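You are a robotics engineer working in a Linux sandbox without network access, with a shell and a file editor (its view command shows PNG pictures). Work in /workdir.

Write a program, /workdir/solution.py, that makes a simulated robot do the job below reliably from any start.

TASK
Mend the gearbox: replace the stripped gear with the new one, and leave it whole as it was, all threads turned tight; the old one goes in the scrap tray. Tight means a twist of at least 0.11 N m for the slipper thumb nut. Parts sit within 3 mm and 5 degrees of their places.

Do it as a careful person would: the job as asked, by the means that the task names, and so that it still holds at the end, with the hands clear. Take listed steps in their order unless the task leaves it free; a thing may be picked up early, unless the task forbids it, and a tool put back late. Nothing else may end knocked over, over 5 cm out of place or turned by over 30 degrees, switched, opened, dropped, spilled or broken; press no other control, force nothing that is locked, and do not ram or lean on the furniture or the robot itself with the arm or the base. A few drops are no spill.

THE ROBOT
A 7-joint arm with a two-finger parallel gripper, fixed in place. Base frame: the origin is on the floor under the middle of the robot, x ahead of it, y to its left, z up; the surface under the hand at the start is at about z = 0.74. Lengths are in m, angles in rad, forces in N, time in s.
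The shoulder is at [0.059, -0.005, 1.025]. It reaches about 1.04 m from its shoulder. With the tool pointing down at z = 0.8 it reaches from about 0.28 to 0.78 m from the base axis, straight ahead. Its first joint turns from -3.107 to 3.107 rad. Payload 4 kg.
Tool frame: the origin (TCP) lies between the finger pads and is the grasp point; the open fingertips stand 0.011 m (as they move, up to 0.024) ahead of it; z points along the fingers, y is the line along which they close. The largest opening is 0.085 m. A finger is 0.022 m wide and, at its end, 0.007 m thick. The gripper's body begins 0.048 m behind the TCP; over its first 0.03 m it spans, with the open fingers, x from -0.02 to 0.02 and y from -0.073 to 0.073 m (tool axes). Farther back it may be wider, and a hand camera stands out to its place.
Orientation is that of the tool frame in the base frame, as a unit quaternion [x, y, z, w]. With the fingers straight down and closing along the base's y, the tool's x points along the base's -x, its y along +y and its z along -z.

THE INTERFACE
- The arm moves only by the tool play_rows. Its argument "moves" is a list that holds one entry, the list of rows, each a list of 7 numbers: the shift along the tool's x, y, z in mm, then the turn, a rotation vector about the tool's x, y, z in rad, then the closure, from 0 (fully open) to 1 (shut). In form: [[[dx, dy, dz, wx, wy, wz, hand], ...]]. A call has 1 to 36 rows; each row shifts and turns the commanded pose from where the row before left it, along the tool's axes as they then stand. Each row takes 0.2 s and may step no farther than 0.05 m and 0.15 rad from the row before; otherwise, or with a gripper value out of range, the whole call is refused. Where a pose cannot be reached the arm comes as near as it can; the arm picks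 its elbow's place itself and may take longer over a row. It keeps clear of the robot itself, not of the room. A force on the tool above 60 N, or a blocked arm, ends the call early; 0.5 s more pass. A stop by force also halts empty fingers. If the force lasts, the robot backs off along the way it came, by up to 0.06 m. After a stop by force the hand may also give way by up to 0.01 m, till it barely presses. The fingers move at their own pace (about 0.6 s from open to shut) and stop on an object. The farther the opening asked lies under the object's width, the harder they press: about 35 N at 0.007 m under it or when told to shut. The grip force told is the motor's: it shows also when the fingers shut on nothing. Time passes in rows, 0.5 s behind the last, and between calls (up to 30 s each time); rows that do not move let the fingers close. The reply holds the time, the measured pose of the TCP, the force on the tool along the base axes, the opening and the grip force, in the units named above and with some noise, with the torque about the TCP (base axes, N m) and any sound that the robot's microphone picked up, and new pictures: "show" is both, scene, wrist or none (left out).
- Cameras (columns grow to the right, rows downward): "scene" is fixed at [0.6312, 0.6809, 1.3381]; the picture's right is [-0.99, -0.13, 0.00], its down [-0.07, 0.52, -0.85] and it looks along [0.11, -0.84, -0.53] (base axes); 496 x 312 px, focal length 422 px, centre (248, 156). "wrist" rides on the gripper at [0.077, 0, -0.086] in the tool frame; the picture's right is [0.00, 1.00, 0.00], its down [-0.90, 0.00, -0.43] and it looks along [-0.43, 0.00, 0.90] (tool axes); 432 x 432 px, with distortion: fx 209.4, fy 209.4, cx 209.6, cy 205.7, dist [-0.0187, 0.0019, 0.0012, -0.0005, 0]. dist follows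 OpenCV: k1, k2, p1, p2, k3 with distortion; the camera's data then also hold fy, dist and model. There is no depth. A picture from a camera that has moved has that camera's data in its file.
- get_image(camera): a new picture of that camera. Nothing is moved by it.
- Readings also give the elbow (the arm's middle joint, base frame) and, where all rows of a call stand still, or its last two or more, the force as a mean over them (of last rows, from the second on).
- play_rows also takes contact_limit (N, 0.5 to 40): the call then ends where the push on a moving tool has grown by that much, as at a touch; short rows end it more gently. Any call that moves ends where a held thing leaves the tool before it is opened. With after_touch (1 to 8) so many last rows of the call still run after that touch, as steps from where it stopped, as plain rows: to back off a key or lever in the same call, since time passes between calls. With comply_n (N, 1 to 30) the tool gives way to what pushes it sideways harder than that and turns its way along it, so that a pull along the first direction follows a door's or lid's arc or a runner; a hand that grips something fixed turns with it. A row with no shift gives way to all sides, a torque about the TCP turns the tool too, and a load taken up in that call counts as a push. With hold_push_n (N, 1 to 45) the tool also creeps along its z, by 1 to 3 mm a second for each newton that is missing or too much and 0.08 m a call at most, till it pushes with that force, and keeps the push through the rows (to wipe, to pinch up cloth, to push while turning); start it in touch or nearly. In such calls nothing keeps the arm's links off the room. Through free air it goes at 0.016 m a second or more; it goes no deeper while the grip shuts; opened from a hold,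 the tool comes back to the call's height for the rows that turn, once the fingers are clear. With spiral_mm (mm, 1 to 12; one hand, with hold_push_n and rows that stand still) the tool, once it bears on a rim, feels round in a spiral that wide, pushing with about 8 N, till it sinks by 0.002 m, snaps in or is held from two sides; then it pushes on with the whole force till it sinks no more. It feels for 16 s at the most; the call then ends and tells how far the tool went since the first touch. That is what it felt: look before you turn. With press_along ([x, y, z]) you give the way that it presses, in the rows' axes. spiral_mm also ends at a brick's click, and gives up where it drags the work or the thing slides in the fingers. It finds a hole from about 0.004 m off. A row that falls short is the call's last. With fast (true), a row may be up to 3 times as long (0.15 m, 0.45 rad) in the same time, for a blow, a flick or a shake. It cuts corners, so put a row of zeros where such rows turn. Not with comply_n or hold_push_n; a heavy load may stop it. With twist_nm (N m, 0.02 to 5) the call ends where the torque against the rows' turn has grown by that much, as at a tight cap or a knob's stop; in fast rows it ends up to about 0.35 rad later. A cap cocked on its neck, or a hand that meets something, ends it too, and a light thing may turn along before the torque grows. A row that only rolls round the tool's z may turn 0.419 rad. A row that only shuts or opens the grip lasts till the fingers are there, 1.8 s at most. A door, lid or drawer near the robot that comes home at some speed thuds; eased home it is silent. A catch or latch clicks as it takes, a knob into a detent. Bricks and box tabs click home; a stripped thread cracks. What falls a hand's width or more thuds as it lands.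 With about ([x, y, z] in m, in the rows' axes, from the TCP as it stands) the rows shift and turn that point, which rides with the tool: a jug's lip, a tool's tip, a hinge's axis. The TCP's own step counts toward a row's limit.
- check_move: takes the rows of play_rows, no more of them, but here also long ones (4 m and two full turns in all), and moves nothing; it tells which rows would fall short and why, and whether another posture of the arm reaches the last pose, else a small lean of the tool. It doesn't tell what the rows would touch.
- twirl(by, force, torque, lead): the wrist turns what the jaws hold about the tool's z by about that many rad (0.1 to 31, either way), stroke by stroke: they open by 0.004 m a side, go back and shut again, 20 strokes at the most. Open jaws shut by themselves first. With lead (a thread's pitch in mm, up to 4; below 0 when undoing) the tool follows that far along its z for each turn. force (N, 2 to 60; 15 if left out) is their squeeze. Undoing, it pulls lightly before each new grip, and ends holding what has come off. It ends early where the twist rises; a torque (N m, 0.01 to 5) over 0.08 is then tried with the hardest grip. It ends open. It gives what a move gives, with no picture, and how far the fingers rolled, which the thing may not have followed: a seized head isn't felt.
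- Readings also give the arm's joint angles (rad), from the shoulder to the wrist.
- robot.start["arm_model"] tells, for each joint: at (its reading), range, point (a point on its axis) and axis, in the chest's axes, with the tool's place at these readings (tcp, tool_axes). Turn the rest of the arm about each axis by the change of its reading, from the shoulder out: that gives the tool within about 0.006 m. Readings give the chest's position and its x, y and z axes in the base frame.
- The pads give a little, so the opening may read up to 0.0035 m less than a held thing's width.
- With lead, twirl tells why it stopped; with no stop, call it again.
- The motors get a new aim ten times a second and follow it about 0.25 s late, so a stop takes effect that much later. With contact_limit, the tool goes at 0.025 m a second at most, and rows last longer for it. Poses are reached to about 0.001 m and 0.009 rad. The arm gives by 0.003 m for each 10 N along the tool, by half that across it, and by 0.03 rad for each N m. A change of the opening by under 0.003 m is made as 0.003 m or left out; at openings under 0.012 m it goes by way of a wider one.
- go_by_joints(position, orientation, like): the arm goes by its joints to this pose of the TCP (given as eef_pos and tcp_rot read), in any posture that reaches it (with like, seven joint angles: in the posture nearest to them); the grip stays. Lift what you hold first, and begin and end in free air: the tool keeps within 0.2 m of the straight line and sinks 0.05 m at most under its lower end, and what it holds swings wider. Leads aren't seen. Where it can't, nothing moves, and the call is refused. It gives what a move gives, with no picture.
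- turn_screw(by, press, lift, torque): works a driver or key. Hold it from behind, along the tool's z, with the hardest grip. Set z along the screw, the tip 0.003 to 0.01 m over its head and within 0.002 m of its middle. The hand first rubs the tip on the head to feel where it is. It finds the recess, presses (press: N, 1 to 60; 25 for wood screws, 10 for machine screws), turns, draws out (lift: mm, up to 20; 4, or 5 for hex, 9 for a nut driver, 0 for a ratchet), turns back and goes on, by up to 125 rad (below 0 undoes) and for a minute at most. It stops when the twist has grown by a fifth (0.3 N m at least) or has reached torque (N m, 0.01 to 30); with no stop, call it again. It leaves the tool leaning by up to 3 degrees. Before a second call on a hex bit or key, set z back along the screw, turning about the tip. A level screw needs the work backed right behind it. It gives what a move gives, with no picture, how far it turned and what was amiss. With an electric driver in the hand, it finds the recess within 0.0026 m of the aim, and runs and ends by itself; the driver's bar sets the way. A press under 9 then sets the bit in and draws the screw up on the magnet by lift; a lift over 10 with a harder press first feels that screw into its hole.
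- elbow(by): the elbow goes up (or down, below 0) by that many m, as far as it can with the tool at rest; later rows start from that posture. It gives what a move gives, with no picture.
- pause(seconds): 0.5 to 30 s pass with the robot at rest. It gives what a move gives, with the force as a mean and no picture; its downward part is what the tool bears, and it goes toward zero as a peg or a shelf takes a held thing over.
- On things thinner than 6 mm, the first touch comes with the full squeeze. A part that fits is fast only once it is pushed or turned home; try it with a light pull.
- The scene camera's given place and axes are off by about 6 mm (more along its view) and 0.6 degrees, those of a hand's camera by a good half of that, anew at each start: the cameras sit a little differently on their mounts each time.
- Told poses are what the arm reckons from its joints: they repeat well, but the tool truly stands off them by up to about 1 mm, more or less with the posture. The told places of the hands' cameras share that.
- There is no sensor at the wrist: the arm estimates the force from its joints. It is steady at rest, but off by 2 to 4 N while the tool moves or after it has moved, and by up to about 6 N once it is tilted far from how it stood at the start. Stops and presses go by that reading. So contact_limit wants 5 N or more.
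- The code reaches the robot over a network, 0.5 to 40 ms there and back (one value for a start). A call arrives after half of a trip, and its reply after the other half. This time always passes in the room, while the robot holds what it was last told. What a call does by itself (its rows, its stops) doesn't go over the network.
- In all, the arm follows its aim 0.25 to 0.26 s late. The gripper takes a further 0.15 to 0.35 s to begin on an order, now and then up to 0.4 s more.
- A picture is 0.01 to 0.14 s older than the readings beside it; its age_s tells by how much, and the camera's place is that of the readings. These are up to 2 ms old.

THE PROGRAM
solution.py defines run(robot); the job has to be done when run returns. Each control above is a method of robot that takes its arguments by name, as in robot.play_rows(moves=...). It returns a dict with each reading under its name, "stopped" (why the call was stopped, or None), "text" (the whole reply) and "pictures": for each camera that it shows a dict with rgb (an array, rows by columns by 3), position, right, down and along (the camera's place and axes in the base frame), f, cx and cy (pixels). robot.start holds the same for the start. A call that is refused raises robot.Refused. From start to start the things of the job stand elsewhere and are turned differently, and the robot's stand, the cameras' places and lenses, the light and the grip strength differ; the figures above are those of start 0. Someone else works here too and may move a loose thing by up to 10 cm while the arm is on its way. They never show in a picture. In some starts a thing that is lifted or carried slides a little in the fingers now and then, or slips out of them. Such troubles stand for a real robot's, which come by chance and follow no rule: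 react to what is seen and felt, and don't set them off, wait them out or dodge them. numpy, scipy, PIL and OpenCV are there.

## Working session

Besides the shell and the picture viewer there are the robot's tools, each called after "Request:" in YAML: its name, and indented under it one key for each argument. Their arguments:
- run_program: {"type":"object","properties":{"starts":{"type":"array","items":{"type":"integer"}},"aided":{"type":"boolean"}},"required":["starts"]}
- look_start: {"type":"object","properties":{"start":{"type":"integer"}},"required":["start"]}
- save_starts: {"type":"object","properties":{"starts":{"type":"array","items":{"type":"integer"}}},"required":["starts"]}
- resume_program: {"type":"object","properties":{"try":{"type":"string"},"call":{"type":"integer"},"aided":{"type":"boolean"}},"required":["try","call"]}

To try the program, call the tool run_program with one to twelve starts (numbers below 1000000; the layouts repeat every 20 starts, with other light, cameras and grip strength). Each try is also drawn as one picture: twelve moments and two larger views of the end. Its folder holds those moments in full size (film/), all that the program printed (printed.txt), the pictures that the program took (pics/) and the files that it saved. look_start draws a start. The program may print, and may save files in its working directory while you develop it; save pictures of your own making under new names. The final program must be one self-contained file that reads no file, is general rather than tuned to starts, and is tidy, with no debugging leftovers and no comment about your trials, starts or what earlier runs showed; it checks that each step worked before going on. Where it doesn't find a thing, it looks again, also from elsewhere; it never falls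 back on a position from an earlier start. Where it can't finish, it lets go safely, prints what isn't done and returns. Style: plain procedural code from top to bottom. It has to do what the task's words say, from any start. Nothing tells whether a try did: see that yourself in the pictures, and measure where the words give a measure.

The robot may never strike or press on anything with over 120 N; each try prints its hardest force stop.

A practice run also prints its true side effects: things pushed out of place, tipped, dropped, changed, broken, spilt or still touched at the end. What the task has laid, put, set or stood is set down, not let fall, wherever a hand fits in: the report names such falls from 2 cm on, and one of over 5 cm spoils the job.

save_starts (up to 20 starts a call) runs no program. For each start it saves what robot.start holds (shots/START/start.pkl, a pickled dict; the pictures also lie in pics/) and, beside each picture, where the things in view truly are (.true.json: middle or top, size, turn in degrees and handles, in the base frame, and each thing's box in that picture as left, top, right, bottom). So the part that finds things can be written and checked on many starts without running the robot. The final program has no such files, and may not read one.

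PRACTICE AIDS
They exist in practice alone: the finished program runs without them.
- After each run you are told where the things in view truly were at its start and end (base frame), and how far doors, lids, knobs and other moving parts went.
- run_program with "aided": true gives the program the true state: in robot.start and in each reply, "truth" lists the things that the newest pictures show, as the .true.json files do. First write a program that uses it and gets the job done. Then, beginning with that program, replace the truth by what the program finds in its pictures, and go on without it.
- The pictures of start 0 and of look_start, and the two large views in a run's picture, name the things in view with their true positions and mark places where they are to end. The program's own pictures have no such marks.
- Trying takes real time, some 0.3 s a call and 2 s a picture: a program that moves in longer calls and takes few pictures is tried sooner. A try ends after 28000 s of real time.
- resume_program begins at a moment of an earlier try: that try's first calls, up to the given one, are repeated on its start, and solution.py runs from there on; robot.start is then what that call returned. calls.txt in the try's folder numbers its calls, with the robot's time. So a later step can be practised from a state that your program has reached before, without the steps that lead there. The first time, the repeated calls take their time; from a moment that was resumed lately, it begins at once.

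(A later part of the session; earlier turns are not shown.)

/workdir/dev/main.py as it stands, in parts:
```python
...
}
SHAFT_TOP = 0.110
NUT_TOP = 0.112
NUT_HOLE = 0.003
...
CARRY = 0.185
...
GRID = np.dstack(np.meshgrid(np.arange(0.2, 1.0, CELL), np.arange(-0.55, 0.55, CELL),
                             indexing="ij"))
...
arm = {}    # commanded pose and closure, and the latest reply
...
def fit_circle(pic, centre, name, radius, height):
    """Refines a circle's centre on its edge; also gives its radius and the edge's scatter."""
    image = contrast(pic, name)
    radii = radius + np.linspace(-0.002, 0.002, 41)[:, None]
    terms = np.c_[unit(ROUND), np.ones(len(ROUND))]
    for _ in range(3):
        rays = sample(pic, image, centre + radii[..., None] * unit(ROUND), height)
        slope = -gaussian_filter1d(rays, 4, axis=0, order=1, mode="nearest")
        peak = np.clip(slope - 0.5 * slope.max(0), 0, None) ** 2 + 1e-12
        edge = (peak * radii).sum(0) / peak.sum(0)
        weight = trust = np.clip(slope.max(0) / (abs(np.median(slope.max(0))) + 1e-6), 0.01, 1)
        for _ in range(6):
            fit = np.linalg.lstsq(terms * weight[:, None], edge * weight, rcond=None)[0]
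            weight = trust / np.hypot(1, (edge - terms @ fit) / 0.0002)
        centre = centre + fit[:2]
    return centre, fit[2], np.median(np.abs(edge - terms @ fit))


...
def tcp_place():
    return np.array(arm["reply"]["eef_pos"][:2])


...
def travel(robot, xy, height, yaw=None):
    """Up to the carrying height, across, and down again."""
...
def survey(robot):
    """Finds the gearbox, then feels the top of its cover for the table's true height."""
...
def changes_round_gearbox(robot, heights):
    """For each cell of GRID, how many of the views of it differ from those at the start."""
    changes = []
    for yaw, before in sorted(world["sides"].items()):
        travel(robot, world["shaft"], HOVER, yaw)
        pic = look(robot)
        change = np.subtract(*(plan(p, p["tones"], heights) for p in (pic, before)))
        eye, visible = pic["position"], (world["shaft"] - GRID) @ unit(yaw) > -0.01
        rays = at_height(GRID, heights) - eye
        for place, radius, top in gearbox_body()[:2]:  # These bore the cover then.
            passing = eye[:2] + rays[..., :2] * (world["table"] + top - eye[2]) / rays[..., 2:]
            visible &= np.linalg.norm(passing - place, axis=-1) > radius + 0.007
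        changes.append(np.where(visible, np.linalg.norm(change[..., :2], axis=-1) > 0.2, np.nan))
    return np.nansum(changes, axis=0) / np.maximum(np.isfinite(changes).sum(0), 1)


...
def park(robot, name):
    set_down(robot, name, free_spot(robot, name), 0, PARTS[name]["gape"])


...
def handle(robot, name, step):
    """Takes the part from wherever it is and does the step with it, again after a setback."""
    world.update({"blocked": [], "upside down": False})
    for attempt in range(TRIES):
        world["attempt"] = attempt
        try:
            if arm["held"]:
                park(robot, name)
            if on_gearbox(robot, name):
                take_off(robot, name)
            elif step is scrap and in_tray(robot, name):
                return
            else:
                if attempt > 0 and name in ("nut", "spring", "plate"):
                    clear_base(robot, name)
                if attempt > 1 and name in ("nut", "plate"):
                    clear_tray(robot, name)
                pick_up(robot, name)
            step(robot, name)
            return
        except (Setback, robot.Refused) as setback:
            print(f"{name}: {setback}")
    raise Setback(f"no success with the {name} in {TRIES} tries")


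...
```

```bash
cd /workdir && grep -n -E "DROP|!!|on_base |take_from_wall|==" runs/047_start288/log.txt | grep -v "pic " | cut -c1-230 | tail -45; echo ------; grep -n -E "DROP|!!|on_base |take_from_wall|==" runs/047_start308/log.txt | grep -v "pic " | cut -c1-230 | head -40
```

```text
183:#267 play_rows clear_base>take_from_wall>reach_down>lower>move {'contact_limit': 8} t 633.2 p [0.6889, 0.0675, 0.7927] F [0.5, -0.8, 1.3] Tz -0.01 o 0.0283 g 0.0 ['touch']
185:   !! #268 take_from_wall the fingers can't get round it [0.6742, 0.0642, 0.8177] 0.0283 0.0 None []
194:    on_base (array([-44.2,  22.7]), np.float64(0.006))
195:#288 play_rows clear_base>take_from_wall>reach_down>set_opening  t 671.8 p [0.6619, 0.0824, 0.8905] F [1.1, 0.0, -0.3] Tz -0.05 o 0.0283 g 0.0 
196:#289 play_rows clear_base>take_from_wall>reach_down>lower>move {'contact_limit': 8} t 676.7 p [0.6627, 0.0819, 0.8133] F [0.8, -0.5, 1.3] Tz 0.0 o 0.0283 g 0.0 
198:#290 play_rows clear_base>take_from_wall>reach_down>set_opening  t 677.4 p [0.6627, 0.0819, 0.8135] F [1.1, -0.6, 1.1] Tz 0.0 o 0.0283 g 0.0 
199:#291 play_rows clear_base>take_from_wall>reach_down>lower>move {'contact_limit': 8} t 679.8 p [0.6784, 0.0787, 0.7929] F [1.1, -0.3, 0.9] Tz -0.03 o 0.0283 g 0.1 ['touch']
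200:#292 play_rows clear_base>take_from_wall>reach_down>lower>move {'contact_limit': 8} t 681.5 p [0.6891, 0.0777, 0.7903] F [0.6, 1.2, 2.0] Tz -0.03 o 0.0283 g 0.0 ['touch']
201:#293 play_rows clear_base>take_from_wall>reach_down>lower>move {'contact_limit': 8} t 682.6 p [0.6898, 0.0776, 0.7903] F [1.2, 1.6, 2.1] Tz -0.09 o 0.0283 g 0.2 ['touch']
203:   !! #294 take_from_wall the fingers can't get round it [0.6728, 0.0819, 0.8174] 0.0283 0.0 None []
212:    on_base (array([-47.1,  22.7]), np.float64(0.0))
213:#314 play_rows clear_base>take_from_wall>reach_down>set_opening  t 718.7 p [0.6635, 0.0527, 0.8903] F [0.7, -0.4, -0.9] Tz 0.09 o 0.0283 g 0.1 
214:#315 play_rows clear_base>take_from_wall>reach_down>lower>move {'contact_limit': 8} t 723.8 p [0.6637, 0.0519, 0.8064] F [1.1, -0.2, 1.6] Tz 0.06 o 0.0283 g 0.2 
216:#316 play_rows clear_base>take_from_wall>reach_down>set_opening  t 724.5 p [0.6637, 0.0519, 0.8064] F [1.1, -0.3, 1.5] Tz 0.06 o 0.0283 g 0.0 
217:#317 play_rows clear_base>take_from_wall>reach_down>lower>move {'contact_limit': 8} t 726.8 p [0.679, 0.0587, 0.7913] F [0.0, 0.4, 1.6] Tz -0.02 o 0.0283 g 0.1 ['touch']
218:#318 play_rows clear_base>take_from_wall>reach_down>lower>move {'contact_limit': 8} t 728.2 p [0.6853, 0.0612, 0.7878] F [0.1, 0.5, 0.8] Tz 0.06 o 0.0283 g 0.0 ['touch']
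219:#319 play_rows clear_base>take_from_wall>reach_down>lower>move {'contact_limit': 8} t 729.2 p [0.686, 0.0614, 0.788] F [0.1, 0.6, 1.1] Tz 0.1 o 0.0283 g 0.1 ['touch']
221:   !! #320 take_from_wall the fingers can't get round it [0.6724, 0.053, 0.8103] 0.0283 0.0 None []
222:   !! #320 handle no success with the spring in 5 tries [0.6724, 0.053, 0.8103] 0.0283 0.0 None []
223:== plate _nothing
233:   DROP plate ([-41, -39, 11], 0)
242:    on_base (array([-43.8, -37.4]), np.float64(0.006))
243:#358 play_rows clear_base>take_from_wall>reach_down>set_opening  t 790.9 p [0.6657, -0.0059, 0.8898] F [1.6, -0.2, -1.4] Tz -0.06 o 0.0444 g 0.1 
244:#359 play_rows clear_base>take_from_wall>reach_down>lower>move {'contact_limit': 8} t 795.8 p [0.6668, -0.0056, 0.8125] F [1.4, -0.8, 1.9] Tz 0.02 o 0.0444 g 0.1 
246:#360 play_rows clear_base>take_from_wall>reach_down>set_opening  t 796.5 p [0.6668, -0.0056, 0.8127] F [1.6, -1.0, 2.0] Tz 0.03 o 0.0444 g 0.0 
247:#361 play_rows clear_base>take_from_wall>reach_down>lower>move {'contact_limit': 8} t 799.0 p [0.6823, 0.0037, 0.7919] F [1.2, -1.0, 2.1] Tz 0.1 o 0.0444 g 0.1 ['touch']
248:#362 play_rows clear_base>take_from_wall>reach_down>lower>move {'contact_limit': 8} t 800.0 p [0.6814, 0.0034, 0.7916] F [0.8, -1.5, 2.9] Tz 0.19 o 0.0444 g 0.5 ['touch']
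250:   !! #363 take_from_wall the fingers can't get round it [0.6667, -0.0048, 0.8124] 0.0444 0.0 None []
259:    on_base (array([-43.7, -37.2]), np.float64(0.006))
260:#383 play_rows clear_base>take_from_wall>reach_down>set_opening  t 836.7 p [0.6729, -0.0132, 0.8906] F [0.7, 0.3, 0.4] Tz 0.04 o 0.0444 g 0.1 
261:#384 play_rows clear_base>take_from_wall>reach_down>lower>move {'contact_limit': 8} t 841.6 p [0.6732, -0.0128, 0.8127] F [0.7, 1.4, 0.7] Tz 0.01 o 0.0444 g 0.1 
263:#385 play_rows clear_base>take_from_wall>reach_down>set_opening  t 842.3 p [0.6733, -0.0129, 0.813] F [0.6, 1.5, 0.7] Tz 0.0 o 0.0444 g 0.0 
264:#386 play_rows clear_base>take_from_wall>reach_down>lower>move {'contact_limit': 8} t 845.1 p [0.6889, 0.0021, 0.7878] F [3.0, 0.1, 2.4] Tz 0.13 o 0.0444 g 0.1 ['touch']
265:#387 play_rows clear_base>take_from_wall>reach_down>lower>move {'contact_limit': 8} t 846.2 p [0.6885, 0.0026, 0.7879] F [3.1, 0.6, 3.2] Tz 0.09 o 0.0444 g 0.2 ['touch']
267:   !! #388 take_from_wall the fingers can't get round it [0.6732, -0.0127, 0.8114] 0.0444 0.0 None []
276:    on_base (array([-43.3, -37.6]), np.float64(0.006))
277:#408 play_rows clear_base>take_from_wall>reach_down>set_opening  t 884.4 p [0.6626, 0.0037, 0.8905] F [1.4, 0.1, -0.4] Tz -0.01 o 0.0444 g 0.1 
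278:#409 play_rows clear_base>take_from_wall>reach_down>lower>move {'contact_limit': 8} t 889.3 p [0.6628, 0.004, 0.8126] F [1.7, -0.1, 1.6] Tz 0.13 o 0.0444 g 0.0 
280:#410 play_rows clear_base>take_from_wall>reach_down>set_opening  t 890.0 p [0.663, 0.004, 0.8129] F [1.9, -0.2, 1.6] Tz 0.13 o 0.0444 g 0.0 
281:#411 play_rows clear_base>take_from_wall>reach_down>lower>move {'contact_limit': 8} t 893.1 p [0.6938, 0.0103, 0.7895] F [0.2, -1.4, 3.4] Tz -0.06 o 0.0444 g 0.6 ['touch']
282:#412 play_rows clear_base>take_from_wall>reach_down>lower>move {'contact_limit': 8} t 894.8 p [0.6999, 0.0123, 0.778] F [-1.5, -0.4, 4.9] Tz -0.02 o 0.0444 g 0.5 
284:   !! #413 take_from_wall the fingers can't get round it [0.6693, 0.0048, 0.8156] 0.0444 0.0 None []
293:    on_base False
355:   !! #573 pick_up the plate wasn't found [0.7978, 0.0412, 0.9248] 0.0504 0.1 None []
356:   !! #573 handle no success with the plate in 5 tries [0.7978, 0.0412, 0.9248] 0.0504 0.1 None []
------
21:== cover park
37:== nut _nothing
56:   DROP nut ([-39, -25, 11], 0)
65:    on_base (array([-40.9, -25.5]), np.float64(0.006))
66:#100 play_rows clear_base>take_from_wall>reach_down>set_opening  t 358.9 p [0.6697, 0.007, 0.8898] F [0.6, -0.8, 0.0] Tz -0.07 o 0.0325 g 0.0 
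67:#101 play_rows clear_base>take_from_wall>reach_down>lower>move {'contact_limit': 8} t 363.9 p [0.6698, 0.0074, 0.8124] F [-0.8, -0.3, 0.7] Tz 0.08 o 0.0325 g 0.1 
69:#102 play_rows clear_base>take_from_wall>reach_down>set_opening  t 364.6 p [0.6698, 0.0073, 0.8126] F [-0.8, -0.4, 0.7] Tz 0.07 o 0.0325 g 0.1 
70:#103 play_rows clear_base>take_from_wall>reach_down>lower>move {'contact_limit': 8} t 367.0 p [0.6846, 0.0152, 0.7925] F [-1.4, 0.4, 2.6] Tz -0.07 o 0.0328 g 1.1 ['touch']
71:#104 play_rows clear_base>take_from_wall>reach_down>lower>move {'contact_limit': 8} t 368.7 p [0.694, 0.0171, 0.7885] F [0.1, 0.3, 1.0] Tz -0.13 o 0.0328 g 0.5 ['touch']
72:#105 play_rows clear_base>take_from_wall>reach_down>lower>move {'contact_limit': 8} t 370.2 p [0.7002, 0.0197, 0.7824] F [-0.4, 0.7, 0.6] Tz -0.11 o 0.0328 g 0.3 ['touch']
74:   !! #106 take_from_wall the fingers can't get round it [0.6761, 0.0068, 0.8166] 0.0325 0.0 None []
83:    on_base (array([-33.1, -29.5]), np.float64(0.006))
84:#126 play_rows clear_base>take_from_wall>reach_down>set_opening  t 408.3 p [0.6837, -0.0057, 0.8902] F [0.5, 0.3, 0.4] Tz -0.08 o 0.0325 g 0.0 
85:#127 play_rows clear_base>take_from_wall>reach_down>lower>move {'contact_limit': 8} t 413.3 p [0.684, -0.0056, 0.8127] F [0.0, 0.8, 1.1] Tz -0.02 o 0.0325 g 0.0 
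87:#128 play_rows clear_base>take_from_wall>reach_down>set_opening  t 414.0 p [0.684, -0.0057, 0.8129] F [0.0, 1.0, 1.1] Tz -0.03 o 0.0325 g 0.0 
88:#129 play_rows clear_base>take_from_wall>reach_down>lower>move {'contact_limit': 8} t 416.6 p [0.6974, 0.007, 0.79] F [0.8, -1.3, 2.0] Tz -0.07 o 0.0325 g 0.0 ['touch']
89:#130 play_rows clear_base>take_from_wall>reach_down>lower>move {'contact_limit': 8} t 417.8 p [0.6977, 0.0073, 0.7896] F [-0.2, -1.1, 2.0] Tz -0.06 o 0.0325 g 0.2 ['touch']
91:   !! #131 take_from_wall the fingers can't get round it [0.6844, -0.0055, 0.8116] 0.0325 0.0 None []
100:    on_base (array([-32.8, -29.5]), np.float64(0.006))
101:#151 play_rows clear_base>take_from_wall>reach_down>set_opening  t 456.6 p [0.6733, 0.0126, 0.8898] F [0.0, 0.2, 1.4] Tz -0.08 o 0.0337 g 0.1 
102:#152 play_rows clear_base>take_from_wall>reach_down>lower>move {'contact_limit': 8} t 461.6 p [0.6741, 0.0127, 0.8126] F [0.4, 0.2, 0.0] Tz 0.03 o 0.0337 g 0.0 
104:#153 play_rows clear_base>take_from_wall>reach_down>set_opening  t 462.3 p [0.6742, 0.0127, 0.8128] F [0.3, 0.2, -0.1] Tz 0.04 o 0.0337 g 0.0 
105:#154 play_rows clear_base>take_from_wall>reach_down>lower>move {'contact_limit': 8} t 465.4 p [0.6996, 0.0182, 0.779] F [-0.4, 0.0, 1.6] Tz -0.14 o 0.0337 g 0.8 ['touch']
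106:#155 play_rows clear_base>take_from_wall>reach_down>lower>move {'contact_limit': 8} t 466.7 p [0.703, 0.0179, 0.7787] F [-2.2, -0.1, 0.7] Tz -0.15 o 0.0337 g 0.2 ['touch']
108:   !! #156 take_from_wall the fingers can't get round it [0.6757, 0.0119, 0.8135] 0.0337 0.1 None []
117:    on_base (array([-29.2, -35.3]), np.float64(0.006))
118:#176 play_rows clear_base>take_from_wall>reach_down>set_opening  t 503.8 p [0.6978, -0.0184, 0.8896] F [1.2, 0.4, 2.1] Tz -0.08 o 0.0325 g 0.0 
119:#177 play_rows clear_base>take_from_wall>reach_down>lower>move {'contact_limit': 8} t 508.8 p [0.6979, -0.0179, 0.8124] F [0.8, 0.4, 0.2] Tz 0.02 o 0.0325 g 0.0 
121:#178 play_rows clear_base>take_from_wall>reach_down>set_opening  t 509.6 p [0.6981, -0.0179, 0.8127] F [1.0, 0.3, 0.6] Tz 0.04 o 0.0325 g 0.1 
122:#179 play_rows clear_base>take_from_wall>reach_down>lower>move {'contact_limit': 8} t 512.4 p [0.7057, -0.0032, 0.7834] F [-0.6, -0.3, 0.8] Tz -0.02 o 0.0325 g 0.1 ['touch']
123:#180 play_rows clear_base>take_from_wall>reach_down>lower>move {'contact_limit': 8} t 513.8 p [0.7068, -0.0034, 0.7816] F [-1.6, -1.9, 1.4] Tz -0.21 o 0.0325 g 0.0 ['touch']
125:   !! #181 take_from_wall the fingers can't get round it [0.6978, -0.0203, 0.8108] 0.0325 0.1 None []
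126:   !! #181 handle no success with the nut in 5 tries [0.6978, -0.0203, 0.8108] 0.0325 0.1 None []
127:== spring _nothing
137:   DROP spring ([-2, -64, 12], 180)
146:    on_base (array([ -2.6, -65.2]), np.float64(0.006))
147:#219 play_rows clear_base>take_from_wall>reach_down>set_opening  t 575.1 p [0.7359, -0.0512, 0.8899] F [-0.2, 1.3, 2.3] Tz -0.03 o 0.0284 g 0.0 
148:#220 play_rows clear_base>take_from_wall>reach_down>lower>move {'contact_limit': 8} t 580.0 p [0.7356, -0.0506, 0.8126] F [0.8, 0.3, 1.8] Tz -0.12 o 0.0284 g 0.0 
150:#221 play_rows clear_base>take_from_wall>reach_down>set_opening  t 580.8 p [0.7357, -0.0506, 0.8129] F [1.0, 0.3, 1.3] Tz -0.12 o 0.0284 g 0.1 
151:#222 play_rows clear_base>take_from_wall>reach_down>lower>move {'contact_limit': 8} t 584.3 p [0.7377, -0.0189, 0.7715] F [-0.9, -0.1, 1.9] Tz -0.15 o 0.0284 g 0.0 
```

```bash
cd /workdir && cp dev/main.py dev/main_v5dbg.py && sed -i '/world\["dbg/d' dev/main.py && grep -n "dbg" dev/main.py; awk 'length>100{print FILENAME": "FNR": "length}' dev/main.py; python3 -m pyflakes dev/main.py 2>&1 | head; python3 -c "
import ast,sys
src=open('/workdir/dev/main.py').read()
t=ast.parse(src)
names=[n.name for n in t.body if isinstance(n,ast.FunctionDef)]
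import re
for n in names:
    if len(re.findall(r'\b'+n+r'\b',src))<2: print('unused',n)
for n in t.body:
    if isinstance(n,ast.Assign):
        k=n.targets[0].id
        if len(re.findall(r'\b'+k+r'\b',src))<2: print('unused',k)
"; cp dev/main.py dev/main_v5.py; cp dev/main.py solution.py; wc -l solution.py
```

```text
python3.13: No module named pyflakes
unused run
unused SHAFT_TOP
1165 solution.py
```

Request:
run_program:
  starts: [400,401,402,403,404,405,406,407,408,409]

```text
start 400: the program ran to its end; ended at 852 s after 303 calls; force stops 0; side effects: none; picture: runs/048_start400/film.png
truly, at the start (base frame, m): new gear middle [0.725, 0.155, 0.761], turned -90.0 degrees; slipper plate middle [0.74, 0.0, 0.823], turned -90.0 degrees; slipper thumb nut middle [0.74, 0.0, 0.847], turned -90.0 degrees; gear cover middle [0.74, -0.008, 0.828], turned -90.0 degrees; stripped gear middle [0.74, 0.0, 0.815], turned -90.0 degrees; scrap tray top [0.73, -0.185, 0.744], turned -90.0 degrees
truly, at the end (base frame, m): new gear middle [0.74, 0.0, 0.815], turned -90.0 degrees; slipper plate middle [0.74, 0.0, 0.823], turned -90.0 degrees; slipper thumb nut middle [0.74, 0.0, 0.847], turned 84.0 degrees; gear cover middle [0.74, -0.008, 0.828], turned -90.0 degrees; stripped gear middle [0.731, -0.186, 0.747], turned -90.0 degrees; scrap tray top [0.73, -0.185, 0.744], turned -90.0 degrees; scrap tray middle [0.73, -0.185, 0.754], turned -90.0 degrees
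The gearbox is mended.

start 401: the program ran to its end; ended at 818 s after 287 calls; force stops 0; side effects: none; picture: runs/048_start401/film.png
truly, at the start (base frame, m): new gear middle [0.625, 0.055, 0.761], turned -90.0 degrees; slipper plate middle [0.64, -0.1, 0.823], turned -90.0 degrees; gear cover middle [0.64, -0.108, 0.828], turned -90.0 degrees; stripped gear middle [0.64, -0.1, 0.815], turned -90.0 degrees; scrap tray top [0.63, -0.285, 0.744], turned -90.0 degrees
truly, at the end (base frame, m): new gear middle [0.64, -0.1, 0.815], turned -90.0 degrees; slipper plate middle [0.64, -0.1, 0.823], turned -90.0 degrees; slipper spring middle [0.64, -0.1, 0.835], turned -90.0 degrees; slipper thumb nut middle [0.64, -0.1, 0.847], turned 99.0 degrees; gear cover middle [0.64, -0.108, 0.828], turned -90.0 degrees; stripped gear middle [0.631, -0.286, 0.747], turned -90.0 degrees; scrap tray top [0.63, -0.285, 0.744], turned -90.0 degrees; scrap tray middle [0.63, -0.285, 0.754], turned -90.0 degrees
The gearbox is mended.

start 402: the program ran to its end; ended at 844 s after 304 calls; force stops 0; side effects: none; picture: runs/048_start402/film.png
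truly, at the start (base frame, m): new gear middle [0.575, 0.055, 0.761], turned -90.0 degrees; slipper plate middle [0.59, -0.1, 0.823], turned -90.0 degrees; slipper thumb nut middle [0.59, -0.1, 0.847], turned -90.0 degrees; gear cover middle [0.59, -0.108, 0.828], turned -90.0 degrees; stripped gear middle [0.59, -0.1, 0.815], turned -90.0 degrees; scrap tray top [0.58, -0.285, 0.744], turned -90.0 degrees; scrap tray middle [0.58, -0.285, 0.754], turned -90.0 degrees
truly, at the end (base frame, m): new gear middle [0.59, -0.1, 0.815], turned -90.0 degrees; slipper plate middle [0.59, -0.1, 0.823], turned -91.0 degrees; slipper spring middle [0.59, -0.1, 0.835], turned -91.0 degrees; slipper thumb nut middle [0.59, -0.1, 0.847], turned 94.0 degrees; gear cover middle [0.59, -0.108, 0.828], turned -90.0 degrees; stripped gear middle [0.58, -0.286, 0.747], turned -90.0 degrees; scrap tray top [0.58, -0.285, 0.744], turned -90.0 degrees; scrap tray middle [0.58, -0.285, 0.754], turned -90.0 degrees; leaflet middle [0.837, -0.196, 0.873], turned -97.0 degrees
The gearbox is mended.

start 403: the program ran to its end; ended at 829 s after 287 calls; force stops 0; side effects: none; picture: runs/048_start403/film.png
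truly, at the start (base frame, m): new gear middle [0.725, 0.105, 0.761], turned -90.0 degrees; slipper plate middle [0.74, -0.05, 0.823], turned -90.0 degrees; slipper thumb nut middle [0.74, -0.05, 0.847], turned -90.0 degrees; gear cover middle [0.74, -0.058, 0.828], turned -90.0 degrees; stripped gear middle [0.74, -0.05, 0.815], turned -90.0 degrees; scrap tray top [0.73, -0.235, 0.744], turned -90.0 degrees
truly, at the end (base frame, m): new gear middle [0.74, -0.05, 0.815], turned -79.0 degrees; slipper plate middle [0.74, -0.05, 0.823], turned -90.0 degrees; slipper thumb nut middle [0.74, -0.05, 0.847], turned 98.0 degrees; gear cover middle [0.74, -0.058, 0.828], turned -90.0 degrees; stripped gear middle [0.73, -0.235, 0.747], turned -90.0 degrees; scrap tray top [0.73, -0.235, 0.744], turned -90.0 degrees; scrap tray middle [0.73, -0.235, 0.754], turned -90.0 degrees
The gearbox is mended.

start 404: the program ran to its end; ended at 872 s after 319 calls; force stops 0; side effects: none; picture: runs/048_start404/film.png
truly, at the start (base frame, m): new gear middle [0.725, 0.155, 0.761], turned -90.0 degrees; slipper plate middle [0.74, 0.0, 0.823], turned -90.0 degrees; slipper thumb nut middle [0.74, 0.0, 0.847], turned -90.0 degrees; gear cover middle [0.74, -0.008, 0.828], turned -90.0 degrees; stripped gear middle [0.74, 0.0, 0.815], turned -90.0 degrees; scrap tray top [0.73, -0.185, 0.744], turned -90.0 degrees
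truly, at the end (base frame, m): new gear middle [0.74, 0.0, 0.815], turned -90.0 degrees; slipper plate middle [0.74, 0.0, 0.823], turned -140.0 degrees; slipper thumb nut middle [0.74, 0.0, 0.847], turned 98.0 degrees; gear cover middle [0.74, -0.008, 0.828], turned -90.0 degrees; stripped gear middle [0.731, -0.186, 0.747], turned -90.0 degrees; scrap tray top [0.73, -0.185, 0.744], turned -90.0 degrees; scrap tray middle [0.73, -0.185, 0.754], turned -90.0 degrees
plate: it isn't in the fingers
The gearbox is mended.

start 405: the program ran to its end; ended at 874 s after 305 calls; force stops 0; side effects: none; picture: runs/048_start405/film.png
truly, at the start (base frame, m): new gear middle [0.625, 0.105, 0.761], turned -90.0 degrees; slipper plate middle [0.64, -0.05, 0.823], turned -90.0 degrees; slipper thumb nut middle [0.64, -0.05, 0.847], turned -90.0 degrees; gear cover middle [0.64, -0.058, 0.828], turned -90.0 degrees; stripped gear middle [0.64, -0.05, 0.815], turned -90.0 degrees; scrap tray top [0.63, -0.235, 0.744], turned -90.0 degrees
truly, at the end (base frame, m): new gear middle [0.64, -0.05, 0.815], turned -90.0 degrees; slipper plate middle [0.64, -0.05, 0.823], turned -90.0 degrees; slipper spring middle [0.64, -0.05, 0.835], turned -90.0 degrees; slipper thumb nut middle [0.64, -0.05, 0.847], turned 95.0 degrees; gear cover middle [0.64, -0.058, 0.828], turned -89.0 degrees; stripped gear middle [0.631, -0.236, 0.747], turned -90.0 degrees; scrap tray top [0.63, -0.235, 0.744], turned -90.0 degrees; scrap tray middle [0.63, -0.235, 0.754], turned -90.0 degrees
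The gearbox is mended.

start 406: the program ran to its end; ended at 863 s after 305 calls; force stops 0; side effects: none; picture: runs/048_start406/film.png
truly, at the start (base frame, m): new gear middle [0.575, 0.205, 0.761], turned -90.0 degrees; slipper plate middle [0.59, 0.05, 0.823], turned -90.0 degrees; slipper thumb nut middle [0.59, 0.05, 0.847], turned -90.0 degrees; gear cover middle [0.59, 0.042, 0.828], turned -90.0 degrees; stripped gear middle [0.59, 0.05, 0.815], turned -90.0 degrees; scrap tray top [0.58, -0.135, 0.744], turned -90.0 degrees
truly, at the end (base frame, m): new gear middle [0.59, 0.05, 0.815], turned -90.0 degrees; slipper plate middle [0.59, 0.049, 0.823], turned -90.0 degrees; slipper spring middle [0.59, 0.05, 0.835], turned -90.0 degrees; slipper thumb nut middle [0.59, 0.05, 0.847], turned 100.0 degrees; gear cover middle [0.59, 0.042, 0.828], turned -90.0 degrees; stripped gear middle [0.582, -0.136, 0.747], turned -90.0 degrees; scrap tray top [0.58, -0.135, 0.744], turned -90.0 degrees; scrap tray middle [0.58, -0.135, 0.754], turned -90.0 degrees
The gearbox is mended.

start 407: the program ran to its end; ended at 829 s after 290 calls; force stops 0; side effects: none; picture: runs/048_start407/film.png
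truly, at the start (base frame, m): new gear middle [0.675, 0.155, 0.761], turned -90.0 degrees; slipper plate middle [0.69, 0.0, 0.823], turned -90.0 degrees; slipper thumb nut middle [0.69, 0.0, 0.847], turned -90.0 degrees; gear cover middle [0.69, -0.008, 0.828], turned -90.0 degrees; stripped gear middle [0.69, 0.0, 0.815], turned -90.0 degrees; scrap tray top [0.68, -0.185, 0.744], turned -90.0 degrees
truly, at the end (base frame, m): new gear middle [0.69, 0.0, 0.815], turned -91.0 degrees; slipper plate middle [0.69, 0.0, 0.823], turned -90.0 degrees; slipper spring middle [0.69, 0.002, 0.835], turned -90.0 degrees; slipper thumb nut middle [0.69, 0.0, 0.847], turned 97.0 degrees; gear cover middle [0.69, -0.008, 0.828], turned -90.0 degrees; stripped gear middle [0.682, -0.186, 0.747], turned -90.0 degrees; scrap tray top [0.68, -0.185, 0.744], turned -90.0 degrees; scrap tray middle [0.68, -0.185, 0.754], turned -90.0 degrees; leaflet middle [0.866, 0.111, 0.873], turned -86.0 degrees
The gearbox is mended.

start 408: the program ran to its end; ended at 839 s after 286 calls; force stops 0; side effects: none; picture: runs/048_start408/film.png
truly, at the start (base frame, m): new gear middle [0.725, 0.205, 0.761], turned -90.0 degrees; slipper plate middle [0.74, 0.05, 0.823], turned -90.0 degrees; slipper thumb nut middle [0.74, 0.05, 0.847], turned -90.0 degrees; gear cover middle [0.74, 0.042, 0.828], turned -90.0 degrees; stripped gear middle [0.74, 0.05, 0.815], turned -90.0 degrees; scrap tray top [0.635, 0.083, 0.744], turned -84.0 degrees; scrap tray middle [0.635, 0.083, 0.754], turned -84.0 degrees
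truly, at the end (base frame, m): new gear middle [0.74, 0.05, 0.815], turned -90.0 degrees; slipper plate middle [0.74, 0.05, 0.823], turned -90.0 degrees; slipper thumb nut middle [0.74, 0.05, 0.847], turned 96.0 degrees; gear cover middle [0.74, 0.042, 0.828], turned -90.0 degrees; stripped gear middle [0.637, 0.083, 0.747], turned -90.0 degrees; scrap tray top [0.635, 0.083, 0.744], turned -84.0 degrees; scrap tray middle [0.635, 0.083, 0.754], turned -84.0 degrees
The gearbox is mended.

start 409: the program ran to its end; ended at 830 s after 287 calls; force stops 0; side effects: none; picture: runs/048_start409/film.png
truly, at the start (base frame, m): new gear middle [0.725, 0.105, 0.761], turned -90.0 degrees; slipper plate middle [0.74, -0.05, 0.823], turned -90.0 degrees; slipper thumb nut middle [0.74, -0.05, 0.847], turned -90.0 degrees; gear cover middle [0.74, -0.058, 0.828], turned -90.0 degrees; stripped gear middle [0.74, -0.05, 0.815], turned -90.0 degrees; scrap tray top [0.73, -0.235, 0.744], turned -90.0 degrees
truly, at the end (base frame, m): new gear middle [0.74, -0.05, 0.815], turned -90.0 degrees; slipper plate middle [0.74, -0.05, 0.823], turned -90.0 degrees; slipper thumb nut middle [0.74, -0.05, 0.847], turned 96.0 degrees; gear cover middle [0.74, -0.058, 0.828], turned -90.0 degrees; stripped gear middle [0.732, -0.235, 0.747], turned -90.0 degrees; scrap tray top [0.73, -0.235, 0.744], turned -90.0 degrees; scrap tray middle [0.73, -0.235, 0.754], turned -90.0 degrees
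The gearbox is mended.
```

View /workdir/runs/048_start404/film.png

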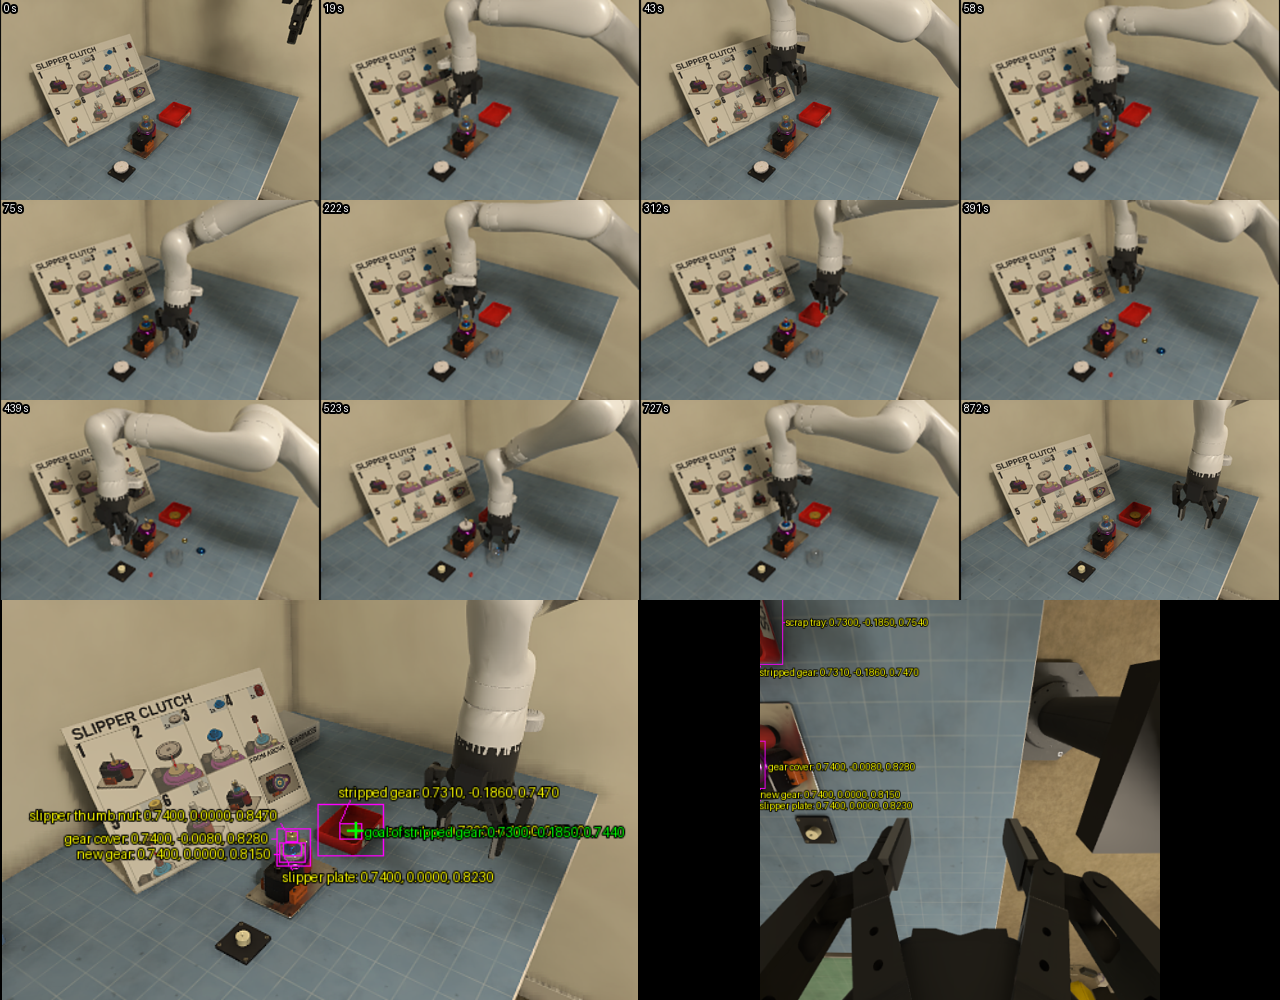

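```bash
cd /workdir; for s in 400 401 402 403 404 405 406 407 408 409; do echo "== $s"; cat runs/048_start$s/printed.txt | head; done; ls runs/048_start404; tail -30 runs/048_start404/calls.txt | cut -c1-220
```

```text
== 400
The gearbox is mended.
== 401
The gearbox is mended.
== 402
The gearbox is mended.
== 403
The gearbox is mended.
== 404
plate: it isn't in the fingers
The gearbox is mended.
== 405
The gearbox is mended.
== 406
The gearbox is mended.
== 407
The gearbox is mended.
== 408
The gearbox is mended.
== 409
The gearbox is mended.
calls.txt
film
film.png
pics
printed.txt
solution.py
290 824.3 s play_rows
291 825.4 s go_by_joints
292 826.5 s play_rows
293 828.0 s play_rows
294 828.0 s get_image
295 829.1 s play_rows
296 830.4 s play_rows
297 830.4 s get_image
298 831.5 s play_rows
299 833.3 s play_rows
300 834.8 s play_rows
301 834.8 s get_image
302 836.3 s play_rows
303 837.0 s play_rows
304 840.7 s play_rows
305 842.2 s play_rows
306 845.7 s play_rows
307 848.0 s play_rows
308 849.1 s play_rows
309 856.0 s play_rows
310 859.5 s play_rows
311 861.8 s play_rows
312 863.3 s play_rows
313 864.0 s go_by_joints
314 865.4 s play_rows
315 866.1 s play_rows
316 866.1 s get_image
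317 867.6 s play_rows
318 870.4 s play_rows
319 871.5 s play_rows
```

```bash
cd /workdir && python3 - <<'E'
p='dev/main.py'
s=open(p).read()
def rep(a,b):
    global s
    assert s.count(a)==1,a
    s=s.replace(a,b)
rep("SHAFT_TOP = 0.110\n","")
rep('''    """For each cell of GRID, how many of the views of it differ from those at the start."""''',
    '''    """For each cell of GRID, the share of its views that have changed since the survey."""''')
rep("  # These bore the cover then.","  # The cover hid what lies behind these.")
rep('''    try:
        if arm["held"]:
            park(robot, arm["held"])
        travel(robot, 0.45 * tcp_place() / np.linalg.norm(tcp_place()), CARRY + 0.04)
    except (Setback, robot.Refused) as setback:
        print(f"The hand isn't clear: {setback}")
''','''    for _ in range(3):
        try:
            if arm["held"]:
                park(robot, arm["held"])
            travel(robot, 0.45 * tcp_place() / np.linalg.norm(tcp_place()), CARRY + 0.04)
            return
        except (Setback, robot.Refused) as setback:
            print(f"The hand isn't clear: {setback}")
''')
open(p,'w').write(s)
E
awk 'length>100{print FILENAME": "FNR": "length}' dev/main.py; python3 -m py_compile dev/main.py && cp dev/main.py dev/main_v6.py && cp dev/main.py solution.py; grep -n "#" solution.py | cut -c1-140; grep -nE "open\(|pickle|truth|imwrite|sleep" solution.py
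```

```text
13:# seat: height of the part's foot on the gearbox; reach: TCP above its foot when held;
14:# width: what the jaws read on it; gape: opening to pass round it; shut: opening to hold it;
15:# radius, face: its outline from above and the height of that over its foot.
30:# Parts that can land off their foot. shape: cylinders (x, radius, bottom, top), the first of
31:# which the fingers then take; rests: how they can lie, as tilt and spin; tip: what rights them.
42:# All that shows of the clear cover as it stands: its roof, the hole in that, and its cap.
45:# Bounds on (log R/G, log B/G, log brightness), each taken relative to the mat.
57:# Weights on R, G, B that make each part brighter than what lies round it.
67:COVER_SHAPE = (0.0255, 0.0083, 0.0335, 0.0125)  # wide end, nose, their distance, chimney
70:# What stands on that base plate, as cylinders: toward the pinion, sideways, radius, top.
96:arm = {}    # commanded pose and closure, and the latest reply
97:world = {}  # what has been measured so far
104:# ---------------------------------------------------------------- pictures
200:    if name == "spring":  # The edges of orange and purple things have thin red fringes.
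358:# ---------------------------------------------------------------- moving
436:    except robot.Refused:  # With the hand upright and drawn back, the way is simpler.
525:# ---------------------------------------------------------------- finding things
589:            # The fingers straddle the gearbox sideways, clear of the pinion.
628:    if name == "nut":  # On its side it is narrower, and striped by highlights.
631:    if name == "plate":  # Its underside, flat or aslant, has the colour of the gearbox's base.
710:    # The apparent size tells whether the new gear is still up on its peg.
764:        for place, radius, top in gearbox_body()[:2]:  # The cover hid what lies behind these.
836:    # The hand as upright cylinders: tool x, tool y, radius, and lower end relative to the TCP.
858:# ---------------------------------------------------------------- handling the parts
1038:    if name in ("nut", "spring"):  # These can roll up to other things; two grips then take turns.
1051:    if name == "cover":  # The wrist must be able to bring it to the gearbox's heading.
```

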